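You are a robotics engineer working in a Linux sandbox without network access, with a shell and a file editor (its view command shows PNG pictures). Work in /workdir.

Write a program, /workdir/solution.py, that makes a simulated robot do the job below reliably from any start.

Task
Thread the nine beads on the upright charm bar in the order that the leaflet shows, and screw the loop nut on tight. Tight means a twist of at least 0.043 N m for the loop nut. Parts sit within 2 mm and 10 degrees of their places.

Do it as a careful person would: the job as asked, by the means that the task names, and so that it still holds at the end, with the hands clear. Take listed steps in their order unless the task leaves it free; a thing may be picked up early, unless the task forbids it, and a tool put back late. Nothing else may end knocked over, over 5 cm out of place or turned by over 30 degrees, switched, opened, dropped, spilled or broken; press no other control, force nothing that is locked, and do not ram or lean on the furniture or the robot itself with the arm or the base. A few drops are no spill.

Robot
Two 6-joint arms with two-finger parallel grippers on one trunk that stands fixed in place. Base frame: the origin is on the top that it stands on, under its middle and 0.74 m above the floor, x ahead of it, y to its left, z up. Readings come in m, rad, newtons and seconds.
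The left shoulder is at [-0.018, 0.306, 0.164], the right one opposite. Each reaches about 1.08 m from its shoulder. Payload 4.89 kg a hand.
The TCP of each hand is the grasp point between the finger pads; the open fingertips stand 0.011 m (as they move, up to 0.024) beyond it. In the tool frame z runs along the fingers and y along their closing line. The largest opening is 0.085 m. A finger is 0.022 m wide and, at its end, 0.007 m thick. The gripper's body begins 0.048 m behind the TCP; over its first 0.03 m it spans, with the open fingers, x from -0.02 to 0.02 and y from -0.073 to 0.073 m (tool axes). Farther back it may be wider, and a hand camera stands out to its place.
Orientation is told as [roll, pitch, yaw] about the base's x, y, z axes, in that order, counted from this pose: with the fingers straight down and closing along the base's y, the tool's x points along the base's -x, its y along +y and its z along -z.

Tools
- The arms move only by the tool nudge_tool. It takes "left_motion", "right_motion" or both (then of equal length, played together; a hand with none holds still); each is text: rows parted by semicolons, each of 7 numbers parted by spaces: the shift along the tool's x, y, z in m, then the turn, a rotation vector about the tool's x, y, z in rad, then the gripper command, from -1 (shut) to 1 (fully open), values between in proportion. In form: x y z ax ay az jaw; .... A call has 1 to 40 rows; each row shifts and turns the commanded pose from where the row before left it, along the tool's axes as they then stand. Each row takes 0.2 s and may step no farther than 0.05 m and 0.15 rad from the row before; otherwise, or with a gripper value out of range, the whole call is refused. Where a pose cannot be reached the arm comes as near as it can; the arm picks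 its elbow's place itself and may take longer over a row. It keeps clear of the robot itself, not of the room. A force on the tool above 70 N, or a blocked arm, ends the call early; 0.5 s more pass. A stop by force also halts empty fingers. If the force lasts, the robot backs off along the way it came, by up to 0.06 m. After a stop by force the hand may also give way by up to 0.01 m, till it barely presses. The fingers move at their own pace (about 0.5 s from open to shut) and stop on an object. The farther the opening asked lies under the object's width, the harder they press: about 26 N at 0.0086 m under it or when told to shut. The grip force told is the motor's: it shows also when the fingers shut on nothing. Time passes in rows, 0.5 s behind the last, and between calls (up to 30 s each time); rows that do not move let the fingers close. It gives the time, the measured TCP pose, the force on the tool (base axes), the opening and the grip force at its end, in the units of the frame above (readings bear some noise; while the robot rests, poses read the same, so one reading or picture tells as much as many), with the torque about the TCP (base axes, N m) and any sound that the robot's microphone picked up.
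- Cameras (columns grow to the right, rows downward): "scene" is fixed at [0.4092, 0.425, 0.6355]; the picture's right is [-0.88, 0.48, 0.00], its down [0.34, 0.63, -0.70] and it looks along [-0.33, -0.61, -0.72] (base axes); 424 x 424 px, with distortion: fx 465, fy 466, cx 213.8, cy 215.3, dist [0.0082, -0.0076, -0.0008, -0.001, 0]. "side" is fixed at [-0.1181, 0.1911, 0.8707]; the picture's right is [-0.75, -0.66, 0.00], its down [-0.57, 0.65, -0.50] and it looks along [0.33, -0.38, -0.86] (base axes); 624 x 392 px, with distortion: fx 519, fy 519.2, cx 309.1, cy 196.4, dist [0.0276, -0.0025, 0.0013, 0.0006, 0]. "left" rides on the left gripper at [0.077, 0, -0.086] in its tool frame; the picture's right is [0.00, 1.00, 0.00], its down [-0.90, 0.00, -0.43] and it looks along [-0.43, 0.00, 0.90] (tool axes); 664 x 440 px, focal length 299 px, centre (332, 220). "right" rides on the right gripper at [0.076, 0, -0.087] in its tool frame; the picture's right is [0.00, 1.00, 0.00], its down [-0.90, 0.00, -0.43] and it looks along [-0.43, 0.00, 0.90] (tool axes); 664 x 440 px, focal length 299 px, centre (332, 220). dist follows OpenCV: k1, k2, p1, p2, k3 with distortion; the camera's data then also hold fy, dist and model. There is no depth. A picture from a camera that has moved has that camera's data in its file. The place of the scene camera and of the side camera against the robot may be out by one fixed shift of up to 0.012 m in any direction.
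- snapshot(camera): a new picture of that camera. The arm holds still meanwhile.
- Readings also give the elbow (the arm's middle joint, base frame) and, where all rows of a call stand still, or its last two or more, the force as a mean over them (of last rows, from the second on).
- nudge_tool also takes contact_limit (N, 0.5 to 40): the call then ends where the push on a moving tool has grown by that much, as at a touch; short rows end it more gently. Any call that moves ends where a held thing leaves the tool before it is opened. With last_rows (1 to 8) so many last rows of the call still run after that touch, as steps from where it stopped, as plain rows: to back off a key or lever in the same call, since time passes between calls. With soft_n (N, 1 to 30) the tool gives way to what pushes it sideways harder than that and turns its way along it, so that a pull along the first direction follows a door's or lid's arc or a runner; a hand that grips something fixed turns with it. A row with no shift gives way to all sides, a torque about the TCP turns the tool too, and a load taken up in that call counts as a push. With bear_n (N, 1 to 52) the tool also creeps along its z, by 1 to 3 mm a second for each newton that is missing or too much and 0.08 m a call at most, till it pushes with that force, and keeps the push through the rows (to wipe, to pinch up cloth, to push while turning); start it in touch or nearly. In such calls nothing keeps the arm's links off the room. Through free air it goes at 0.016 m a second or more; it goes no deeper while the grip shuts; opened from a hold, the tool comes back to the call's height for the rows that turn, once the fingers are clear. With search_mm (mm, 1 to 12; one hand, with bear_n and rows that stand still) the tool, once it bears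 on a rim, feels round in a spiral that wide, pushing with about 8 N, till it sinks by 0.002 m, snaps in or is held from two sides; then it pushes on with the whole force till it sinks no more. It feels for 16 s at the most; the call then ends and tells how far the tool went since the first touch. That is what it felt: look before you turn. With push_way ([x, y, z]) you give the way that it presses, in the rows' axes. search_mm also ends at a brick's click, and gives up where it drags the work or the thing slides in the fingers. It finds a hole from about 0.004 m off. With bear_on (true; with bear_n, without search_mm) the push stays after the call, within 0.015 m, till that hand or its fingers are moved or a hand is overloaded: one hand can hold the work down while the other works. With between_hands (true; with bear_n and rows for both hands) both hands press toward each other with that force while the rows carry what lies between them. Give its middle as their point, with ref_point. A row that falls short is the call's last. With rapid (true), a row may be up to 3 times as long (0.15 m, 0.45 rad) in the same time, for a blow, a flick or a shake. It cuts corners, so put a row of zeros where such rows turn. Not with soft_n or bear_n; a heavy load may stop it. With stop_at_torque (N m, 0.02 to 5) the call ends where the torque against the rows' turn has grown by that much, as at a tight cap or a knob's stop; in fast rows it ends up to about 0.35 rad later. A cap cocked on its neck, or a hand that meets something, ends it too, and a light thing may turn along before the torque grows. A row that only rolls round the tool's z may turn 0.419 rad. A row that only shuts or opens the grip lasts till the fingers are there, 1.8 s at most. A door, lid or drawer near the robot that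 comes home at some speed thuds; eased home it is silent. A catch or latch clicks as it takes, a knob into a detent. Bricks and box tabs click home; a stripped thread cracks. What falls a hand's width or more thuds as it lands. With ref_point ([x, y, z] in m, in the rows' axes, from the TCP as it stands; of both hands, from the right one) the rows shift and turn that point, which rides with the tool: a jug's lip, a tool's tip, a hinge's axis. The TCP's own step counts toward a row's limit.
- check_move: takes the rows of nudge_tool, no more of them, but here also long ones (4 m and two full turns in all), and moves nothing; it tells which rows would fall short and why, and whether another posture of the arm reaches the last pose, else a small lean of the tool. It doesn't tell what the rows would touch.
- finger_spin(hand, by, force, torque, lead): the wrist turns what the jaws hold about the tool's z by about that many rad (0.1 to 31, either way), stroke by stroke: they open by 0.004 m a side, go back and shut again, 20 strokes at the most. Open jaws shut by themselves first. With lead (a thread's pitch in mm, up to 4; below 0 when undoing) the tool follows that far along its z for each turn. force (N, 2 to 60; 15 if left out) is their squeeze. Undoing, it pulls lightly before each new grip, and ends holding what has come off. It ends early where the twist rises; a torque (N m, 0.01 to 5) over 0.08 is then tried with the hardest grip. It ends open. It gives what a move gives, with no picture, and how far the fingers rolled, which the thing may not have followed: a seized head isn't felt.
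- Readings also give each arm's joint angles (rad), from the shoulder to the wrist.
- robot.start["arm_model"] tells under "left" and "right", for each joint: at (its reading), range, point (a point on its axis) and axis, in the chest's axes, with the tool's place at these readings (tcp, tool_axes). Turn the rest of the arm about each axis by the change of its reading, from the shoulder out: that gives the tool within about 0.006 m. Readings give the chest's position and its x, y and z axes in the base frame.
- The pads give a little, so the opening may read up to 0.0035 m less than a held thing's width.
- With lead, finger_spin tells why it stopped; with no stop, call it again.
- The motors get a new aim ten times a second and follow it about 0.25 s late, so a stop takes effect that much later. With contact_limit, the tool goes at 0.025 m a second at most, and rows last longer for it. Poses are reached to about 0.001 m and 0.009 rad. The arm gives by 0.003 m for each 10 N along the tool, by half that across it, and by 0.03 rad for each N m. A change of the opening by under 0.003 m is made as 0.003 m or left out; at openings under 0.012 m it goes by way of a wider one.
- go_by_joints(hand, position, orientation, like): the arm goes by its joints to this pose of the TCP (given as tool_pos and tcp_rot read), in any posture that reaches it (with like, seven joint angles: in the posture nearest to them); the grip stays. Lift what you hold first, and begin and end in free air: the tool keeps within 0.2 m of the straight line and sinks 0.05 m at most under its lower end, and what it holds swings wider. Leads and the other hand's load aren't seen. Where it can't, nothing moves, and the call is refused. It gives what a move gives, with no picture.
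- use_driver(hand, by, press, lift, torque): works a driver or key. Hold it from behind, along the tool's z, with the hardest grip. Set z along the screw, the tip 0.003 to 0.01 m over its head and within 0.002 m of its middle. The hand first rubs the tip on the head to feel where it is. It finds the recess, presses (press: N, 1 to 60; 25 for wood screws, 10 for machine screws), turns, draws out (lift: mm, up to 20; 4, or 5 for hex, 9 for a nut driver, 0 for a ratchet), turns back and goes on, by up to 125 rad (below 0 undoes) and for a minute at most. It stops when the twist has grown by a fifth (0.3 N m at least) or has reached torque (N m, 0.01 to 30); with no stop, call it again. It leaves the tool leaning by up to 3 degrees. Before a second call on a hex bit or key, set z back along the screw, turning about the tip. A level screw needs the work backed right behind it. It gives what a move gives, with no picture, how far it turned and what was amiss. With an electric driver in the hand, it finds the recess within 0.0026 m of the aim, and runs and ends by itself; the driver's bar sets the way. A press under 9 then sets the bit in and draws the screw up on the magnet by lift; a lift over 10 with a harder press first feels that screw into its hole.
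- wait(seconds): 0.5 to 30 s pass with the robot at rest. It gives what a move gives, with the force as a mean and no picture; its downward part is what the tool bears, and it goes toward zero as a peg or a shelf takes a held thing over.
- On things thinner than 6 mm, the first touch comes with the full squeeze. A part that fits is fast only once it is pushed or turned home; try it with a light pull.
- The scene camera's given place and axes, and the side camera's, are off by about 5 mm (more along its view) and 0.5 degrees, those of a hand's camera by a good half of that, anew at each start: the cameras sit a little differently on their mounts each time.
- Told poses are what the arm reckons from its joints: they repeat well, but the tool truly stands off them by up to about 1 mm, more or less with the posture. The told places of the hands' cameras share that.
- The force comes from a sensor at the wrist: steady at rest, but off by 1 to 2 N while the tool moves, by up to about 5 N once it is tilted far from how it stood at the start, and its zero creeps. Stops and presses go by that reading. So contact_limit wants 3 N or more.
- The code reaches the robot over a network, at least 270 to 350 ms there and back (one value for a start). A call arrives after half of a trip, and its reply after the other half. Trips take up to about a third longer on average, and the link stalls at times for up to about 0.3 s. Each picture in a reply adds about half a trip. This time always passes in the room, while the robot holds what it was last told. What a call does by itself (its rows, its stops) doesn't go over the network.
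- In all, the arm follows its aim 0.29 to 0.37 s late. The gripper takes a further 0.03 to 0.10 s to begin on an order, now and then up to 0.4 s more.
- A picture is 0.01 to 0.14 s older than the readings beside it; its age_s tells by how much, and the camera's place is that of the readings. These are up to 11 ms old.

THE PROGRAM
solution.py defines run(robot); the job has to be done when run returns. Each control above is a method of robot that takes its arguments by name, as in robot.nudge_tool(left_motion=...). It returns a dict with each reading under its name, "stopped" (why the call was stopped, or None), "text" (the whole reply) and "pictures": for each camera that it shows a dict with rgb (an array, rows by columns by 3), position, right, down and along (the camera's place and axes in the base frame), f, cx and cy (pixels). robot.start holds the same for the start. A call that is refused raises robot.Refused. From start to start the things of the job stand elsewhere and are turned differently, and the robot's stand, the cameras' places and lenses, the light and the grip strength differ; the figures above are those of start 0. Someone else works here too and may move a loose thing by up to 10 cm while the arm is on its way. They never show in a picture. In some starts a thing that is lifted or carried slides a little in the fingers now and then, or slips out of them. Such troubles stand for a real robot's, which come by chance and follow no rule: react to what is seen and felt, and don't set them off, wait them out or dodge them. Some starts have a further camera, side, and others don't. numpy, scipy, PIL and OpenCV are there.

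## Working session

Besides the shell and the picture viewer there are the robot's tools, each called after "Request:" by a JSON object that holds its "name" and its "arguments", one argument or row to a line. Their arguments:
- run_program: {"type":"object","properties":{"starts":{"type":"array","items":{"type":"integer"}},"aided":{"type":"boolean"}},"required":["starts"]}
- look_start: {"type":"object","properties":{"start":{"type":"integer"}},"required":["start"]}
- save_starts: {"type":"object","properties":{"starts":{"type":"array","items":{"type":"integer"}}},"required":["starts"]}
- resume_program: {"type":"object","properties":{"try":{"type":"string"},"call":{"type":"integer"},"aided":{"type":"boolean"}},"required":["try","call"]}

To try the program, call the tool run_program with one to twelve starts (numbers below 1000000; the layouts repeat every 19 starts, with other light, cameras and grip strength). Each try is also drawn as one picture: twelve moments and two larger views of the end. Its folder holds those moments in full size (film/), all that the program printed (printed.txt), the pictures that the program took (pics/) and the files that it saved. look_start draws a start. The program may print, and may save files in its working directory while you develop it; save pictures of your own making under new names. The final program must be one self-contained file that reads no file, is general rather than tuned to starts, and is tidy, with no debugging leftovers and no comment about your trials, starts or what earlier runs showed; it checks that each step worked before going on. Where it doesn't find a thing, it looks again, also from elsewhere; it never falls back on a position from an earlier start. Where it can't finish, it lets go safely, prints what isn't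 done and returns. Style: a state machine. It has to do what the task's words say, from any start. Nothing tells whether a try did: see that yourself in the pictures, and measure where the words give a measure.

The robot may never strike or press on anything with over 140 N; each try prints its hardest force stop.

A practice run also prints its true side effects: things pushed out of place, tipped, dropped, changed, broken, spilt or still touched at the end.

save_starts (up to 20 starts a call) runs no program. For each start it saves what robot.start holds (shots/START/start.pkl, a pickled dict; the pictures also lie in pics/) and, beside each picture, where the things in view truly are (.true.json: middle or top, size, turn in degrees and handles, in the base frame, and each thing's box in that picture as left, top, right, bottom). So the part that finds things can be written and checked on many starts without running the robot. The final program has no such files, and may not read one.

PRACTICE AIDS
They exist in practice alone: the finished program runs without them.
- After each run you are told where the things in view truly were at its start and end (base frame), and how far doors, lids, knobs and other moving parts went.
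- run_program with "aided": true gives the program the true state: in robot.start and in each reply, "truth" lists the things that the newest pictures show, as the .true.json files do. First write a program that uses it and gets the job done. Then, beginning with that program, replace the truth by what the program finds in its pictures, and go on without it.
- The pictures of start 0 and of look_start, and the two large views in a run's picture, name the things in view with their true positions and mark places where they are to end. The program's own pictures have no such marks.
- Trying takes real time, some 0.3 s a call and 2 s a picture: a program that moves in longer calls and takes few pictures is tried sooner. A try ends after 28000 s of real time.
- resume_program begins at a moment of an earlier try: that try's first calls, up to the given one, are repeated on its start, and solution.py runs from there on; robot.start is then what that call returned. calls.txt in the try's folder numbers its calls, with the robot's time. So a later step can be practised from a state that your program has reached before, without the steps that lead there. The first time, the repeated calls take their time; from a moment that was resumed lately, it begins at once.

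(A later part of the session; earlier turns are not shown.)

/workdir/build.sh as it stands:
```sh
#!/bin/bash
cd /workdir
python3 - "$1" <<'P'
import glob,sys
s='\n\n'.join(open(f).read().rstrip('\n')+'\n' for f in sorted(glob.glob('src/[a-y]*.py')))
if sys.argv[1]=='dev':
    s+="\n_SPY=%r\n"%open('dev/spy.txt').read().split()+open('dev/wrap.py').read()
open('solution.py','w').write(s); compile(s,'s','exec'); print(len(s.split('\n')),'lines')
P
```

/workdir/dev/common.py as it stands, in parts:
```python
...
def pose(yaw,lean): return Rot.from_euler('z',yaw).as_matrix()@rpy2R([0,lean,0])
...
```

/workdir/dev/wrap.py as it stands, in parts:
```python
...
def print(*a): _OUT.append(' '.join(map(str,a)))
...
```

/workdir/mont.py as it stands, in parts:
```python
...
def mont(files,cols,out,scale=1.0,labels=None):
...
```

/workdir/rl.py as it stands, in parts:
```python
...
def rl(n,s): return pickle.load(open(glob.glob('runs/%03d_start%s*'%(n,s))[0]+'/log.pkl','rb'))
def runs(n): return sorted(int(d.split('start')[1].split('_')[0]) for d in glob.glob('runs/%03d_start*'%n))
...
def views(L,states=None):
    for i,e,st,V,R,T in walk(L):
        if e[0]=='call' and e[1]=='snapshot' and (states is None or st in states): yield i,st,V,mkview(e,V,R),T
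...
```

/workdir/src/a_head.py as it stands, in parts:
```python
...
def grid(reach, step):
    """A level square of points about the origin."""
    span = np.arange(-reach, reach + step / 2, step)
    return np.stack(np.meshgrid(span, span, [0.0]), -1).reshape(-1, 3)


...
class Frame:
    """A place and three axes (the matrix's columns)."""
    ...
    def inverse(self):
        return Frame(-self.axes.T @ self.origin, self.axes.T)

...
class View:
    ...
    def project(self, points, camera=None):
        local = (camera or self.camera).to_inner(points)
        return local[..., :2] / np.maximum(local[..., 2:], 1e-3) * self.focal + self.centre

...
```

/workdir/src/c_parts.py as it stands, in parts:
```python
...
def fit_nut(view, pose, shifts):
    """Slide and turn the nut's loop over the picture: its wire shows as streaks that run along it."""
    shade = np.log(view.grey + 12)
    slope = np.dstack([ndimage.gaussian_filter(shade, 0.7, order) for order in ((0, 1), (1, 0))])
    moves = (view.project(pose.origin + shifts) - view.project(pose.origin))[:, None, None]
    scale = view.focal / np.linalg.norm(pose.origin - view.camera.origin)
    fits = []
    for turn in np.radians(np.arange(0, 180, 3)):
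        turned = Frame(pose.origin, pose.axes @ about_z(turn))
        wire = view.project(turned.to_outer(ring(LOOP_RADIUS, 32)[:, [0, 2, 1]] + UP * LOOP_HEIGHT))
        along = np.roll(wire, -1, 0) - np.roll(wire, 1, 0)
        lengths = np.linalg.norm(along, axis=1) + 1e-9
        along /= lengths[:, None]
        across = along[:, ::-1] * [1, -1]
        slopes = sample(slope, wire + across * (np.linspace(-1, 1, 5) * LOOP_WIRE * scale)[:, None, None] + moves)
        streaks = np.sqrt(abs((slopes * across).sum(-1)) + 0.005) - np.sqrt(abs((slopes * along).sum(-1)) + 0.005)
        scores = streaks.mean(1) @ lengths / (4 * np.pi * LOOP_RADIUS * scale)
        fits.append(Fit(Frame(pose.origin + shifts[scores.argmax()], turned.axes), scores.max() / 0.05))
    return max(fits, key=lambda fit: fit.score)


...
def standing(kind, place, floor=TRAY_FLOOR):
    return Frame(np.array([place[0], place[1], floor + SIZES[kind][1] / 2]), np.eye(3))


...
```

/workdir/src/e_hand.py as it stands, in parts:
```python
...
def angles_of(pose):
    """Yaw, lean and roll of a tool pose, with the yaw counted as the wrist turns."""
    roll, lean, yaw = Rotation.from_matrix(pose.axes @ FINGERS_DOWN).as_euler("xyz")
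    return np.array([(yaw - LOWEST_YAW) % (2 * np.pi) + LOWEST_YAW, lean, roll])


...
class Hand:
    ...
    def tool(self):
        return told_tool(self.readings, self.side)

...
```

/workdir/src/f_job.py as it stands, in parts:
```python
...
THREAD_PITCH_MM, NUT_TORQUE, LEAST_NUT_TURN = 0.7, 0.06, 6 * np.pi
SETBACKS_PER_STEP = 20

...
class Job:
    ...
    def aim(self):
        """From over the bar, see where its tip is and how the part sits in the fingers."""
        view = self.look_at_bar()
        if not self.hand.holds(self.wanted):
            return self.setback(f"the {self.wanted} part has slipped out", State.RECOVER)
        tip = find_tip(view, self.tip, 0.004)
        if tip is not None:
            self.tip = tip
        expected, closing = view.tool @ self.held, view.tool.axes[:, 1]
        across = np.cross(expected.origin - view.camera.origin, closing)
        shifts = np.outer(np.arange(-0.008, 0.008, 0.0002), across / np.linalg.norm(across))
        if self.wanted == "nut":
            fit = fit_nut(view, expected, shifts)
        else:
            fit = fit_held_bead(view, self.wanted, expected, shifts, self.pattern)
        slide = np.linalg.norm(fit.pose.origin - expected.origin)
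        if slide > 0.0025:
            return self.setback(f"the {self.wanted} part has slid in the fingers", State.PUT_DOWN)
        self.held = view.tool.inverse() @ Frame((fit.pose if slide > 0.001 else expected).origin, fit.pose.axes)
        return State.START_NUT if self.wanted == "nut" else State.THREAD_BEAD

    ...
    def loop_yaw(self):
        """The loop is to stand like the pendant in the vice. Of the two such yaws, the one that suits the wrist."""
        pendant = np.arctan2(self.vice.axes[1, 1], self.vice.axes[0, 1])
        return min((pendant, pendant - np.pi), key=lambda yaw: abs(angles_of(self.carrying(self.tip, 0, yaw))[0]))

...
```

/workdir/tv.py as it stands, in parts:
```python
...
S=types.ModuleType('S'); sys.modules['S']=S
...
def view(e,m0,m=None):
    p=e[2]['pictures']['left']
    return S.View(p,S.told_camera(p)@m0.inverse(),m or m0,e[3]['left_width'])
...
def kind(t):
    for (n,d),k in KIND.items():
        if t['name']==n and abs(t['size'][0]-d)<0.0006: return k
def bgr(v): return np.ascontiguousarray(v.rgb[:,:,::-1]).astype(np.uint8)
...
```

```bash
cd /workdir && cat rl.py tv.py mont.py dev/wrap.py dev/spy.txt dev/x1.py a6.py; ls runs; ls runs/*013* 
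```

```text
"""reader of the dev logs"""
import pickle,glob,sys,cv2,numpy as np
from tv import S,kind,mont,bgr
def rl(n,s): return pickle.load(open(glob.glob('runs/%03d_start%s*'%(n,s))[0]+'/log.pkl','rb'))
def runs(n): return sorted(int(d.split('start')[1].split('_')[0]) for d in glob.glob('runs/%03d_start*'%n))
def F(x): return S.Frame(x[1],x[2])
def walk(L):
    """yields index, entry, state name, state vars, last readings, truth"""
    st=None;V={};R=None;T=None
    for i,e in enumerate(L):
        if e[0]=='state': st,V=e[1],e[3]
        if e[0]=='call':
            if 'left_tool_pos' in e[3]: R=e[3]
            T=e[3].get('truth',T)
        yield i,e,st,V,R,T
def mkview(e,V,R):
    p=dict(e[3]['pictures']['left']); p['rgb']=cv2.imdecode(p['rgb'],1)
    return S.View(p,S.told_camera(p)@F(V['told']).inverse(),F(V['mount']),R['left_width'])
def views(L,states=None):
    for i,e,st,V,R,T in walk(L):
        if e[0]=='call' and e[1]=='snapshot' and (states is None or st in states): yield i,st,V,mkview(e,V,R),T
def show(L,a=0,b=10**9,truth=None):
    n=0
    for i,e,st,V,R,T in walk(L):
        if e[0]=='call' : n+=1
        if not a<=i<=b: continue
        if e[0]=='state': print(i,'==',e[1],e[2],(V['to_do'] or [''])[0],'place',V['place'],'grip',V['grip'] and np.round(V['grip'],2))
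        elif e[0]=='setback': print(i,'!!',e[1])
        elif e[0]=='fn':
            r=e[3]; print(i,'  fn',e[1],(r[1][1],round(r[2],2),round(r[3],2)) if e[1]=='fit_part' else (r[0],r[1] and r[1][1]) if e[1]=='identify' else r[1] if isinstance(r,tuple) else r)
        elif e[1]=='snapshot': print(i,'  #%d snap'%n,[(t['centre'],t['tilt']) for t in T or [] if kind(t)==truth] if truth else '')
        elif e[1]=='check_move': print(i,'  #%d check'%n,e[3]['text'][:90].replace('\n',' '))
        else:
            r=e[3]; print(i,'  #%d'%n,e[1][:6],e[2].get('contact_limit',''),np.array(r['left_tool_pos']),r['left_tcp_rot'],r['left_width'],r['left_wrist_force'],r['stopped'] and r['stopped'][:70] or '')
np.set_printoptions(precision=4,suppress=True,linewidth=170)
if __name__=='__main__':
    L=rl(int(sys.argv[1]),sys.argv[2])
    if len(sys.argv)==3: print([(i,e[1][:40]) for i,e in enumerate(L) if e[0]=='setback'],len(L))
    else: show(L,int(sys.argv[3]),int(sys.argv[4]),sys.argv[5] if len(sys.argv)>5 else None)
import sys,glob,pickle,types,os,time
import numpy as np, cv2
from lg import load,mont
S=types.ModuleType('S'); sys.modules['S']=S
exec(compile('\n\n'.join(open(f).read() for f in sorted(glob.glob('/workdir/src/[a-y]*.py'))),'SRC','exec'),S.__dict__)
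SETS=[(10,s) for s in range(114,124)]
OLD=[(9,s) for s in (1,3,6,9,13,26)]
def told_mount(e): return S.told_tool(e[3],'left').inverse()@S.told_camera(e[2]['pictures']['left'])
def view(e,m0,m=None):
    p=e[2]['pictures']['left']
    return S.View(p,S.told_camera(p)@m0.inverse(),m or m0,e[3]['left_width'])
_c={}
def get(n,s):
    L=load(n,s); m0=told_mount(L[0])
    m=S.calibrate_mount([view(e,m0) for e in L[:2]],m0)
    return L,m0,m
KIND={('ribbed bead',0.016):'silver',('barrel bead',0.015):'black',('barrel bead',0.017):'teal',('ring bead',0.017):'gold',('drum bead',0.022):'red',('loop nut',0.014):'nut',('spare bead',0.015):'ivory',('spare bead',0.017):'purple'}
def kind(t):
    for (n,d),k in KIND.items():
        if t['name']==n and abs(t['size'][0]-d)<0.0006: return k
def bgr(v): return np.ascontiguousarray(v.rgb[:,:,::-1]).astype(np.uint8)
np.set_printoptions(precision=2,suppress=True,linewidth=170)
import cv2,sys,numpy as np
def mont(files,cols,out,scale=1.0,labels=None):
    ims=[cv2.imread(f) if isinstance(f,str) else f for f in files]
    ims=[cv2.resize(i,None,fx=scale,fy=scale,interpolation=cv2.INTER_AREA if scale<1 else cv2.INTER_CUBIC) for i in ims]
    h=max(i.shape[0] for i in ims); w=max(i.shape[1] for i in ims)
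    rows=(len(ims)+cols-1)//cols
    M=np.zeros((rows*h,cols*w,3),np.uint8)
    for k,i in enumerate(ims):
        r,c=divmod(k,cols); M[r*h:r*h+i.shape[0],c*w:c*w+i.shape[1]]=i
        if labels: cv2.putText(M,str(labels[k]),(c*w+3,r*h+14),0,0.5,(0,255,255),1)
    cv2.imwrite(out,M)
if __name__=='__main__':
    mont(sys.argv[4:],int(sys.argv[2]),sys.argv[1],float(sys.argv[3]),[f.split('/')[-3][-6:]+'/'+f.split('/')[-1][:-4] if f.count('/')>=2 else f for f in sys.argv[4:]])
# ---- development wrapper
import pickle as _pk, time as _tm, traceback as _tb
_LOG=[]; _run=run
_pr=print; _OUT=[]
def print(*a): _OUT.append(' '.join(map(str,a)))
_KIND={('ribbed bead',0.016):'silver',('barrel bead',0.015):'black',('barrel bead',0.017):'teal',('ring bead',0.017):'gold',('drum bead',0.022):'red',('loop nut',0.014):'nut',('spare bead',0.015):'ivory',('spare bead',0.017):'purple'}
class _Proxy:
    def __init__(s,r): s._r=r; s.start=r.start; s.Refused=r.Refused
    def __getattr__(s,n):
        def f(**k):
            r=getattr(s._r,n)(**k)
            q={a:b for a,b in r.items() if a!='pictures'}
            q['pictures']={c:{a:(b if a!='rgb' else cv2.imencode('.png',np.asarray(b))[1]) for a,b in p.items()} for c,p in (r.get('pictures') or {}).items()}
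            _LOG.append(('call',n,k,q)); return r
        return f
def _plain(x):
    if isinstance(x,Frame): return ('F',x.origin.copy(),x.axes.copy())
    if isinstance(x,Fit): return ('Fit',_plain(x.pose),x.score,x.hollow)
    if isinstance(x,(View,Plan)): return type(x).__name__
    if isinstance(x,(tuple,list)): return [_plain(y) for y in x]
    if isinstance(x,np.ndarray): return x.copy() if x.size<20 else None
    return x
def _spy(name):
    g=globals()[name]
    def f(*a):
        r=g(*a); _LOG.append(('fn',name,_plain(a),_plain(r))); return r
    globals()[name]=f
for _n in _SPY: _spy(_n)
def _state(name):
    g=getattr(Job,name)
    def f(s):
        _LOG.append(('state',name,s.hand.readings.get('clock'),{k:_plain(getattr(s,k,None)) for k in ('to_do','tip','place','grip','held','stack_top','leaflet','vice','table')}|{'mount':_plain(s.hand.mount),'told':_plain(s.hand.told_mount)}))
        return g(s)
    setattr(Job,name,f)
for _s in State:
    if _s is not State.DONE: _state(_s.name.lower())
_sb=Job.setback
def _setback(s,why,then):
    _LOG.append(('setback',why,s.hand.readings.get('clock'),None)); return _sb(s,why,then)
Job.setback=_setback
def run(robot):
    try: _run(_Proxy(robot))
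    finally: _pk.dump(_LOG,open('log.pkl','wb')); _pr(_OUT[-1:],sum(o.startswith('Setback') for o in _OUT),'setbacks')
calibrate_mount find_leaflet read_order find_vice find_tip identify fit_bead fit_nut fit_held_bead stack_change stack_follows
def _exp(self):
    self.to_do=['nut']; self.hand.travel(SURVEY_POSES[0]); self.hand.look()
    T=[e for e in _LOG if e[0]=='call' and 'truth' in e[3]][-1][3]['truth']
    t=[t for t in T if t['name']=='loop nut'][0]; self.hand.opening=0.03
    self.hand.travel(tool_pose([*t['centre'][:2],0.07])); self.hand.look()
    T=[e for e in _LOG if e[0]=='call' and 'truth' in e[3]][-1][3]['truth']
    t=[t for t in T if t['name']=='loop nut'][0]; y0=np.radians(t['yaw'])
    for d in (0,8,-8,16,-16,45,90,82,98):
        self.hand.move(tool_pose([*t['centre'][:2],0.056],y0+np.radians(d))); self.hand.look()
    self.hand.travel(tool_pose([*t['centre'][:2],0.25]))
    return State.DONE
Job.survey=_exp
from rl import *
np.set_printoptions(precision=1)
yw=lambda A:np.degrees(np.arctan2(A[1,0],A[0,0])); w=lambda a:round((a+90)%180-90)
ims=[];lab=[]
for n in map(int,sys.argv[1:]):
  for s in runs(n):
    L=rl(n,s); out=[]
    for i,e,st,V,R,T in walk(L):
        if not V.get('to_do') or V['to_do'][0]!='nut' or not T: continue
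        t=[t for t in T if kind(t)=='nut']
        if not t: continue
        t=t[0]
        if e[0]=='call' and e[1]=='snapshot':
            v=mkview(e,V,R)
            if st in('grasp','aim','check_nut'):
                c=v.project(t['centre']).astype(int); ims.append(cv2.resize(bgr(v)[c[1]-40:c[1]+40,c[0]-30:c[0]+30],None,fx=2.4,fy=2.4,interpolation=cv2.INTER_CUBIC)); lab.append('%d %s'%(s,st))
            if st=='check_nut':
                f=S.fit_nut(v,S.standing('nut',V['tip'],V['stack_top']+0.001),S.grid(0.004,0.0005)); out.append('END true %d est %d sc %.1f handyaw %.1f'%(t['yaw'],w(yw(f.pose.axes)),f.score,S.angles_of(v.tool)[0])); break
        if e[0]=='fn' and e[1]=='identify' and e[3][0]=='nut': out.append('id %d'%w(yw(e[3][1][2])-t['yaw']))
        if e[0]=='fn' and e[1]=='fit_part': out.append('%s %d(%d)'%(st,w(yw(e[3][1][2])-t['yaw']),w(t['yaw']-np.degrees(S.angles_of(v.tool)[0]))))
        if e[0]=='fn' and e[1]=='stack_rise': out.append('rise %.1f true %d'%(e[3]*1000,t['yaw']))
        if e[0]=='call' and e[1]=='finger_spin': out.append('%.1f'%e[3]['fingers rolled'])
    if out: print(s,'vice %.0f'%yw(V['vice'][2]),' | '.join(out))
mont(ims[:27],9,'view/a.png',1,lab[:27])
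002_start0
003_start0
004_start0
005_start0
006_start0
007_start0
008_start0
009_start1
009_start13
009_start26
009_start3
009_start6
009_start9
010_start114
010_start115
010_start116
010_start117
010_start118
010_start119
010_start120
010_start121
010_start122
010_start123
011_start190
011_start200
011_start202
012_start190
012_start192
012_start194
012_start195
012_start198
012_start202
012_start205
012_start207
013_start213
013_start214
013_start217
013_start219
013_start226
runs/013_start213:
calls.txt
film
film.png
log.pkl
pics
printed.txt
solution.py

runs/013_start214:
calls.txt
film
film.png
log.pkl
pics
printed.txt
solution.py

runs/013_start217:
calls.txt
film
film.png
log.pkl
pics
printed.txt
solution.py

runs/013_start219:
calls.txt
film
film.png
log.pkl
pics
printed.txt
solution.py

runs/013_start226:
calls.txt
film
film.png
log.pkl
pics
printed.txt
solution.py
```

```bash
cd /workdir && cat > a11.py <<'E'
from rl import *
yw=lambda A:np.degrees(np.arctan2(A[1,0],A[0,0])); w=lambda a:round((a+90)%180-90,1)
ims=[];lab=[]
for s in runs(13):
    L=rl(13,s); out=[]
    for k,(i,st,V,v,T) in enumerate(views(L,['survey'])):
        if k<2: continue
        t=[t for t in T if kind(t)=='nut'][0]
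        f=S.fit_nut(v,S.standing('nut',t['centre']),S.grid(0.002,0.0004))
        out.append('%d:%.0f(%.1f)'%(w(np.degrees(S.angles_of(v.tool)[0])-t['yaw']),w(yw(f.pose.axes)-t['yaw']),f.score))
        c=v.project(t['centre']).astype(int); ims.append(cv2.resize(bgr(v)[c[1]-40:c[1]+40,c[0]-30:c[0]+30],None,fx=2.6,fy=2.6,interpolation=cv2.INTER_CUBIC)); lab.append(out[-1])
    print(s,t['yaw'],t['centre'],' '.join(out))
mont(ims,9,'view/a.png',1,lab)
E
python3 a11.py; grep -rn "loop" start0/pics/*.json | head; python3 - <<'E'
import json,glob
for f in glob.glob('/workdir/shots/*/pics/*true.json')[:1]+glob.glob('/workdir/shots/*/*true.json')[:1]:
    print(f); print(open(f).read()[:3000])
E
```

```text
/workdir/shots/3/pics/000_side.true.json
{"time_s": 0.0, "things": [{"name": "ribbed bead", "centre": [0.243, 0.131, 0.008], "size": [0.016, 0.016, 0.008], "yaw": -82.0, "tilt": 0, "foot_top_z": [0.004, 0.012], "box": [395, 167, 402, 175]}, {"name": "barrel bead", "centre": [0.195, -0.218, 0.011], "size": [0.015, 0.015, 0.013], "yaw": -78.0, "tilt": 0, "foot_top_z": [0.004, 0.017], "box": [276, 281, 283, 289]}, {"name": "ring bead", "centre": [0.299, 0.09, 0.008], "size": [0.017, 0.017, 0.008], "yaw": -82.0, "tilt": 0, "foot_top_z": [0.004, 0.012], "box": [404, 197, 413, 205]}, {"name": "barrel bead", "centre": [0.234, -0.161, 0.01], "size": [0.017, 0.017, 0.012], "yaw": -78.0, "tilt": 0, "foot_top_z": [0.004, 0.016], "box": [308, 271, 316, 279]}, {"name": "drum bead", "centre": [0.194, 0.124, 0.012], "size": [0.022, 0.022, 0.016], "yaw": -82.0, "tilt": 0, "foot_top_z": [0.004, 0.02], "box": [373, 154, 384, 165]}, {"name": "barrel bead", "centre": [0.2, 0.076, 0.01], "size": [0.017, 0.017, 0.012], "yaw": -82.0, "tilt": 0, "foot_top_z": [0.004, 0.016], "box": [364, 174, 372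, 182]}, {"name": "ring bead", "centre": [0.244, -0.208, 0.008], "size": [0.017, 0.017, 0.008], "yaw": -78.0, "tilt": 0, "foot_top_z": [0.004, 0.012], "box": [298, 292, 306, 301]}, {"name": "barrel bead", "centre": [0.283, -0.151, 0.011], "size": [0.015, 0.015, 0.013], "yaw": -78.0, "tilt": 0, "foot_top_z": [0.004, 0.017], "box": [330, 282, 338, 290]}, {"name": "ribbed bead", "centre": [0.293, -0.198, 0.008], "size": [0.016, 0.016, 0.008], "yaw": -78.0, "tilt": 0, "foot_top_z": [0.004, 0.012], "box": [320, 304, 328, 312]}, {"name": "loop nut", "centre": [0.185, -0.171, 0.017], "size": [0.014, 0.014, 0.026], "yaw": -53.0, "tilt": 0, "foot_top_z": [0.004, 0.03], "box": [287, 260, 294, 267]}, {"name": "charm leaflet", "centre": [0.524, -0.172, 0.133], "size": [0.42, 0.193, 0.265], "yaw": -84.0, "tilt": 0, "foot_top_z": [0.0, 0.265], "box": [357, 255, 564, 396]}, {"name": "collar leaflet", "centre": [0.509, 0.445, 0.133], "size": [0.42, 0.193, 0.265], "yaw": -90.0, "tilt": 0, "foot_top_z": [0.0, 0.265], "box": [490, 36, 629, 237]}, {"name": "square stone", "centre": [0.325, 0.235, 0.01], "size": [0.014, 0.014, 0.012], "yaw": -117.0, "tilt": 0, "foot_top_z": [0.004, 0.016], "box": [453, 153, 462, 162]}, {"name": "spare stone", "centre": [0.328, 0.286, 0.01], "size": [0.016, 0.022, 0.012], "yaw": -70.0, "tilt": 0, "foot_top_z": [0.004, 0.016], "box": [466, 137, 477, 144]}, {"name": "bead tray", "centre": [0.239, -0.184, 0.005], "size": [0.125, 0.175, 0.009], "yaw": -78.0, "tilt": 0, "foot_top_z": [0.0, 0.009], "box": [257, 241, 358, 333]}, {"name": "spare bead", "centre": [0.293, 0.137, 0.011], "size": [0.015, 0.015, 0.013], "yaw": -82.0, "tilt": 0, "foot_top_z": [0.004, 0.017], "box": [416, 178, 423, 186]}]}Traceback (most recent call last):
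  File "/workdir/a11.py", line 12, in <module>
    print(s,t['yaw'],t['centre'],' '.join(out))
            ^
NameError: name 't' is not defined
```

View /workdir/view/a.png

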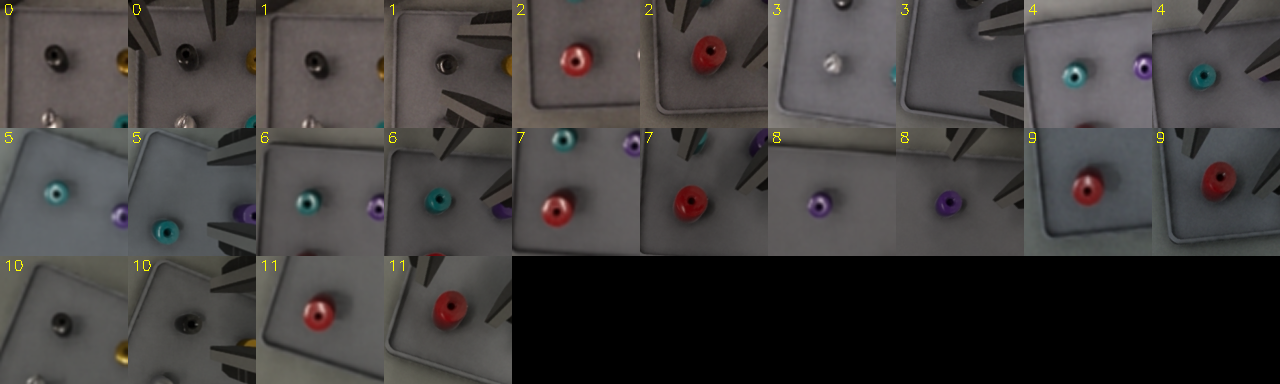

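```bash
cd /workdir && python3 rl.py 13 213 0 200 | tail -40; cat runs/013_start213/printed.txt | tail
```

```text
11 == read_leaflet 18.5 the beads place None grip None
12   #9 nudge_  [ 0.3206 -0.1303  0.3397] [-0.005, -0.7, 0.0] 0.0852 [-0.2, -2.2, 2.2] 
13   #10 snap 
14   fn find_leaflet [ 0.432 -0.128 -0.23 ]
15   fn read_order ['silver', 'black', 'gold', 'teal', 'red', 'teal', 'gold', 'black', 'silver']
16   #11 nudge_  [ 0.3492 -0.1083  0.3198] [0.004, -0.768, -0.234] 0.0852 [0.0, -2.6, 3.3] 
17   #12 snap 
18   fn find_leaflet [ 0.432 -0.128 -0.232]
19   fn read_order ['silver', 'black', 'gold', 'teal', 'red', 'teal', 'gold', 'black', 'silver']
20 == find_bar 25.5 silver place None grip None
21   fn find_vice [ 0.2604 -0.0889  0.    ]
22   #13 nudge_  [ 0.26   -0.0892  0.2249] [0.0, 0.003, 0.0] 0.0852 [0.1, -0.8, 0.0] 
23   #14 snap 
24   fn find_tip [ 0.26   -0.0923  0.175 ]
25   #15 nudge_  [ 0.2602 -0.0923  0.225 ] [0.0, 0.003, 0.0] 0.0852 [-0.1, -0.1, -0.1] 
26   #16 snap 
27   fn find_tip [ 0.2601 -0.0924  0.175 ]
28   #17 nudge_  [ 0.3096 -0.0795  0.3006] [-0.002, 0.295, 0.0] 0.0852 [0.2, 0.4, -1.2] 
29   #18 snap 
30   #19 nudge_  [ 0.213  -0.2051  0.0692] [0.004, 0.003, 0.0] 0.0304 [0.0, -0.5, 0.0] 
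31   #20 snap 
32   #21 nudge_  [ 0.213 -0.205  0.057] [0.004, 0.0, -1.014] 0.0304 [0.5, -0.6, 0.1] 
33   #22 snap 
34   #23 nudge_  [ 0.2131 -0.2051  0.0558] [-0.002, -0.009, -0.868] 0.0304 [0.2, -0.1, 0.1] 
35   #24 snap 
36   #25 nudge_  [ 0.2134 -0.2054  0.0566] [0.0, 0.0, -1.152] 0.0304 [-0.5, -1.1, -0.9] 
37   #26 snap 
38   #27 nudge_  [ 0.213  -0.2044  0.0552] [0.002, 0.007, -0.735] 0.0304 [0.5, -0.9, 0.3] 
39   #28 snap 
40   #29 nudge_  [ 0.2131 -0.205   0.0562] [-0.002, -0.002, -1.29] 0.0304 [-0.1, -1.1, 0.4] 
41   #30 snap 
42   #31 nudge_  [ 0.2132 -0.205   0.0561] [0.0, -0.002, -0.229] 0.0304 [0.8, -0.8, 0.0] 
43   #32 snap 
44   #33 nudge_  [ 0.2126 -0.2053  0.056 ] [0.002, -0.003, 0.562] 0.0304 [-0.2, -0.3, 0.8] 
45   #34 snap 
46   #35 nudge_  [ 0.2127 -0.2053  0.056 ] [0.002, 0.005, 0.414] 0.0304 [0.0, -0.5, -0.3] 
47   #36 snap 
48   #37 nudge_  [ 0.2136 -0.2051  0.056 ] [-0.003, -0.002, 0.702] 0.0304 [-0.2, 0.5, -0.1] 
49   #38 snap 
50   #39 nudge_  [ 0.2129 -0.2042  0.2503] [-0.002, -0.002, 0.0] 0.0304 [0.8, -0.3, -0.1] 
['Not done: nut'] 0 setbacks
```

```bash
cd /workdir && cat > a11.py <<'E'
from rl import *
yw=lambda A:np.degrees(np.arctan2(A[1,0],A[0,0])); w=lambda a:round((a+90)%180-90,1)
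ims=[];lab=[]
for s in runs(13):
    L=rl(13,s); out=[]
    for k,(i,st,V,v,T) in enumerate(list(views(L))[-9:]):
        t=[t for t in T if kind(t)=='nut'][0]
        f=S.fit_nut(v,S.standing('nut',t['centre']),S.grid(0.002,0.0004))
        out.append('%d:%.0f(%.1f)'%(w(np.degrees(S.angles_of(v.tool)[0])-t['yaw']),w(yw(f.pose.axes)-t['yaw']),f.score))
        c=v.project(t['centre']).astype(int); ims.append(cv2.resize(bgr(v)[c[1]-40:c[1]+40,c[0]-30:c[0]+30],None,fx=2.6,fy=2.6,interpolation=cv2.INTER_CUBIC)); lab.append(out[-1])
    print(s,t['yaw'],t['centre'],' '.join(out))
mont(ims,9,'view/a.png',1,lab)
E
python3 a11.py
```

```text
213 -58.0 [0.213, -0.205, 0.017] 0:-2(1.9) 8:4(1.9) -8:-2(1.9) 15:1(1.7) -15:-5(1.1) 44:-14(1.4) -89:4(1.4) 81:-2(1.7) -81:-2(1.2)
214 -57.0 [0.23, -0.194, 0.017] 0:3(1.6) 7:6(1.8) -7:-3(2.1) 15:0(1.9) -15:-12(1.2) 44:-12(1.9) -89:0(1.7) 81:6(2.1) -81:0(1.4)
217 -56.0 [0.16, -0.214, 0.017] 0:8(1.5) 7:8(1.8) -7:2(1.5) 15:2(1.5) -16:8(1.2) 45:5(1.4) 89:-4(1.4) 82:-1(1.4) -82:2(1.3)
219 -62.0 [0.221, -0.248, 0.017] 0:-1(2.0) 8:2(1.7) -8:2(1.5) 16:2(1.1) -16:2(1.0) 45:-4(1.3) 90:-4(1.7) 81:-1(1.8) -82:-1(1.7)
226 -43.0 [0.187, -0.197, 0.017] 0:-2(2.1) 8:1(2.2) -8:4(1.7) 16:-2(1.6) -16:4(1.8) 44:1(1.6) -89:-2(1.7) 82:-5(2.0) -82:1(1.9)
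```

View /workdir/view/a.png

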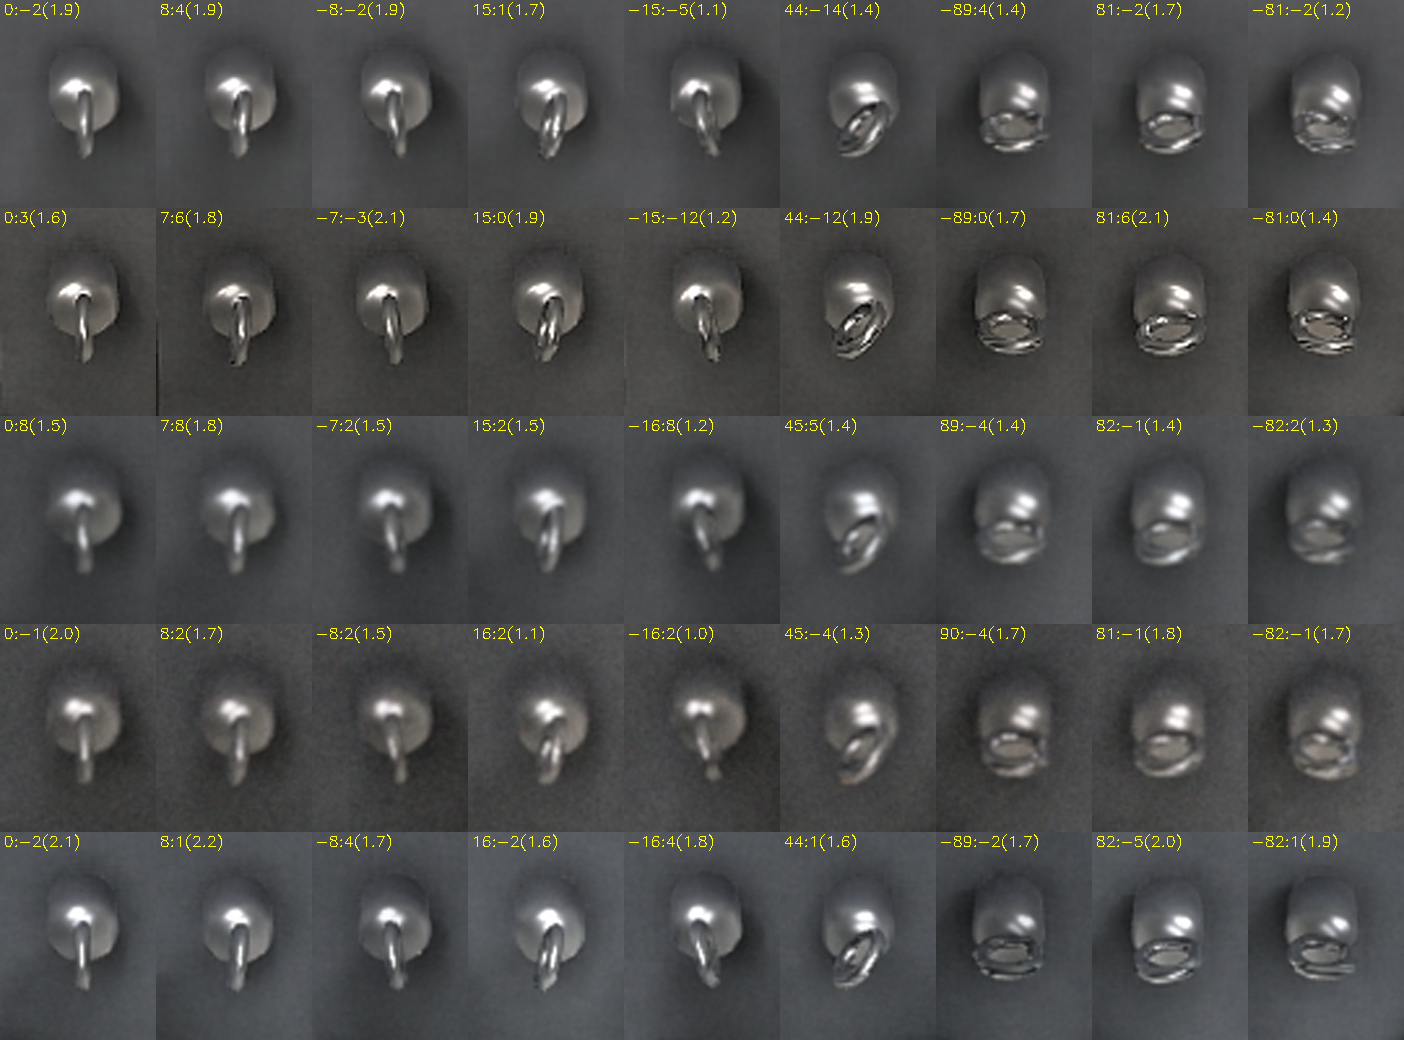

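```bash
cd /workdir && python3 a6.py 11 12 2>&1 | tail -20
```

```text
200 vice 0 id -4 | grasp -7(-62) | aim -4(-62) | rise 3.3 true -86 | 18.9 | 15.7 | 2.2 | END true -83 est -75 sc 1.1 handyaw -2.6
190 vice 0 id -11 | grasp -2(86) | aim 4(86) | rise 4.5 true -88 | 19.5 | 15.7 | 2.3 | END true -82 est -78 sc 1.1 handyaw -2.0
192 vice 0 id -11 | grasp -8(-55) | aim 2(-56) | rise 3.5 true -83 | 18.9 | 15.7 | 2.2 | END true -81 est -78 sc 1.0 handyaw -2.6
195 vice -1 id -6 | grasp -6(-54) | aim 3(-55) | rise 3.8 true -86 | 18.7 | 18.9 | 0.0 | END true -84 est -84 sc 1.1 handyaw -0.6
198 vice 0 id -4 | grasp -4(-56) | aim 2(-56) | rise 3.8 true -86 | 18.7 | 15.7 | 3.3 | END true -81 est -84 sc 0.9 handyaw -0.6
202 vice 0 id -12 | grasp 3(-78) | aim 3(-78) | rise 3.3 true -93 | 19.0 | 15.7 | 2.3 | END true -93 est -75 sc 0.8 handyaw -2.5
205 vice 0 id -6 | grasp -6(-66) | aim 1(-67) | rise 1.7 true -84 | 18.9 | 18.9 | 0.1 | END true -81 est -78 sc 1.1 handyaw -0.5
207 vice 0 id -14 | grasp -5(-43) | aim -6(-42) | rise 1.3 true -85 | aim 5(-80) | rise 3.8 true -122 | 1.3 | 15.0 | 18.5 | 2.0 | END true -83 est -81 sc 1.2 handyaw -1.4
```

```bash
cd /workdir && python3 - <<'E'
import re
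p='src/c_parts.py'; s=open(p).read()
s=s.replace("np.radians(np.arange(0, 180, 3))","np.radians(np.arange(-90, 90, 3))"); open(p,'w').write(s)
p='src/f_job.py'; s=open(p).read()
s=s.replace("""        self.held = view.tool.inverse() @ Frame((fit.pose if slide > 0.001 else expected).origin, fit.pose.axes)
""","""        axes = Rotation.from_matrix([expected.axes, fit.pose.axes]).mean().as_matrix()
        self.held = view.tool.inverse() @ Frame((fit.pose if slide > 0.001 else expected).origin, axes)
""")
s=s.replace("""        pendant = np.arctan2(self.vice.axes[1, 1], self.vice.axes[0, 1])
""","""        pendant = np.arctan2(self.vice.axes[1, 1], self.vice.axes[0, 1]) - NUT_WIND_UP
""")
s=s.replace("SETBACKS_PER_STEP = 20","NUT_WIND_UP = np.radians(4)  # how far the tight nut stands past the yaw at which its thread caught\nSETBACKS_PER_STEP = 20")
open(p,'w').write(s)
E
./build.sh dev
```

```text
1113 lines
```

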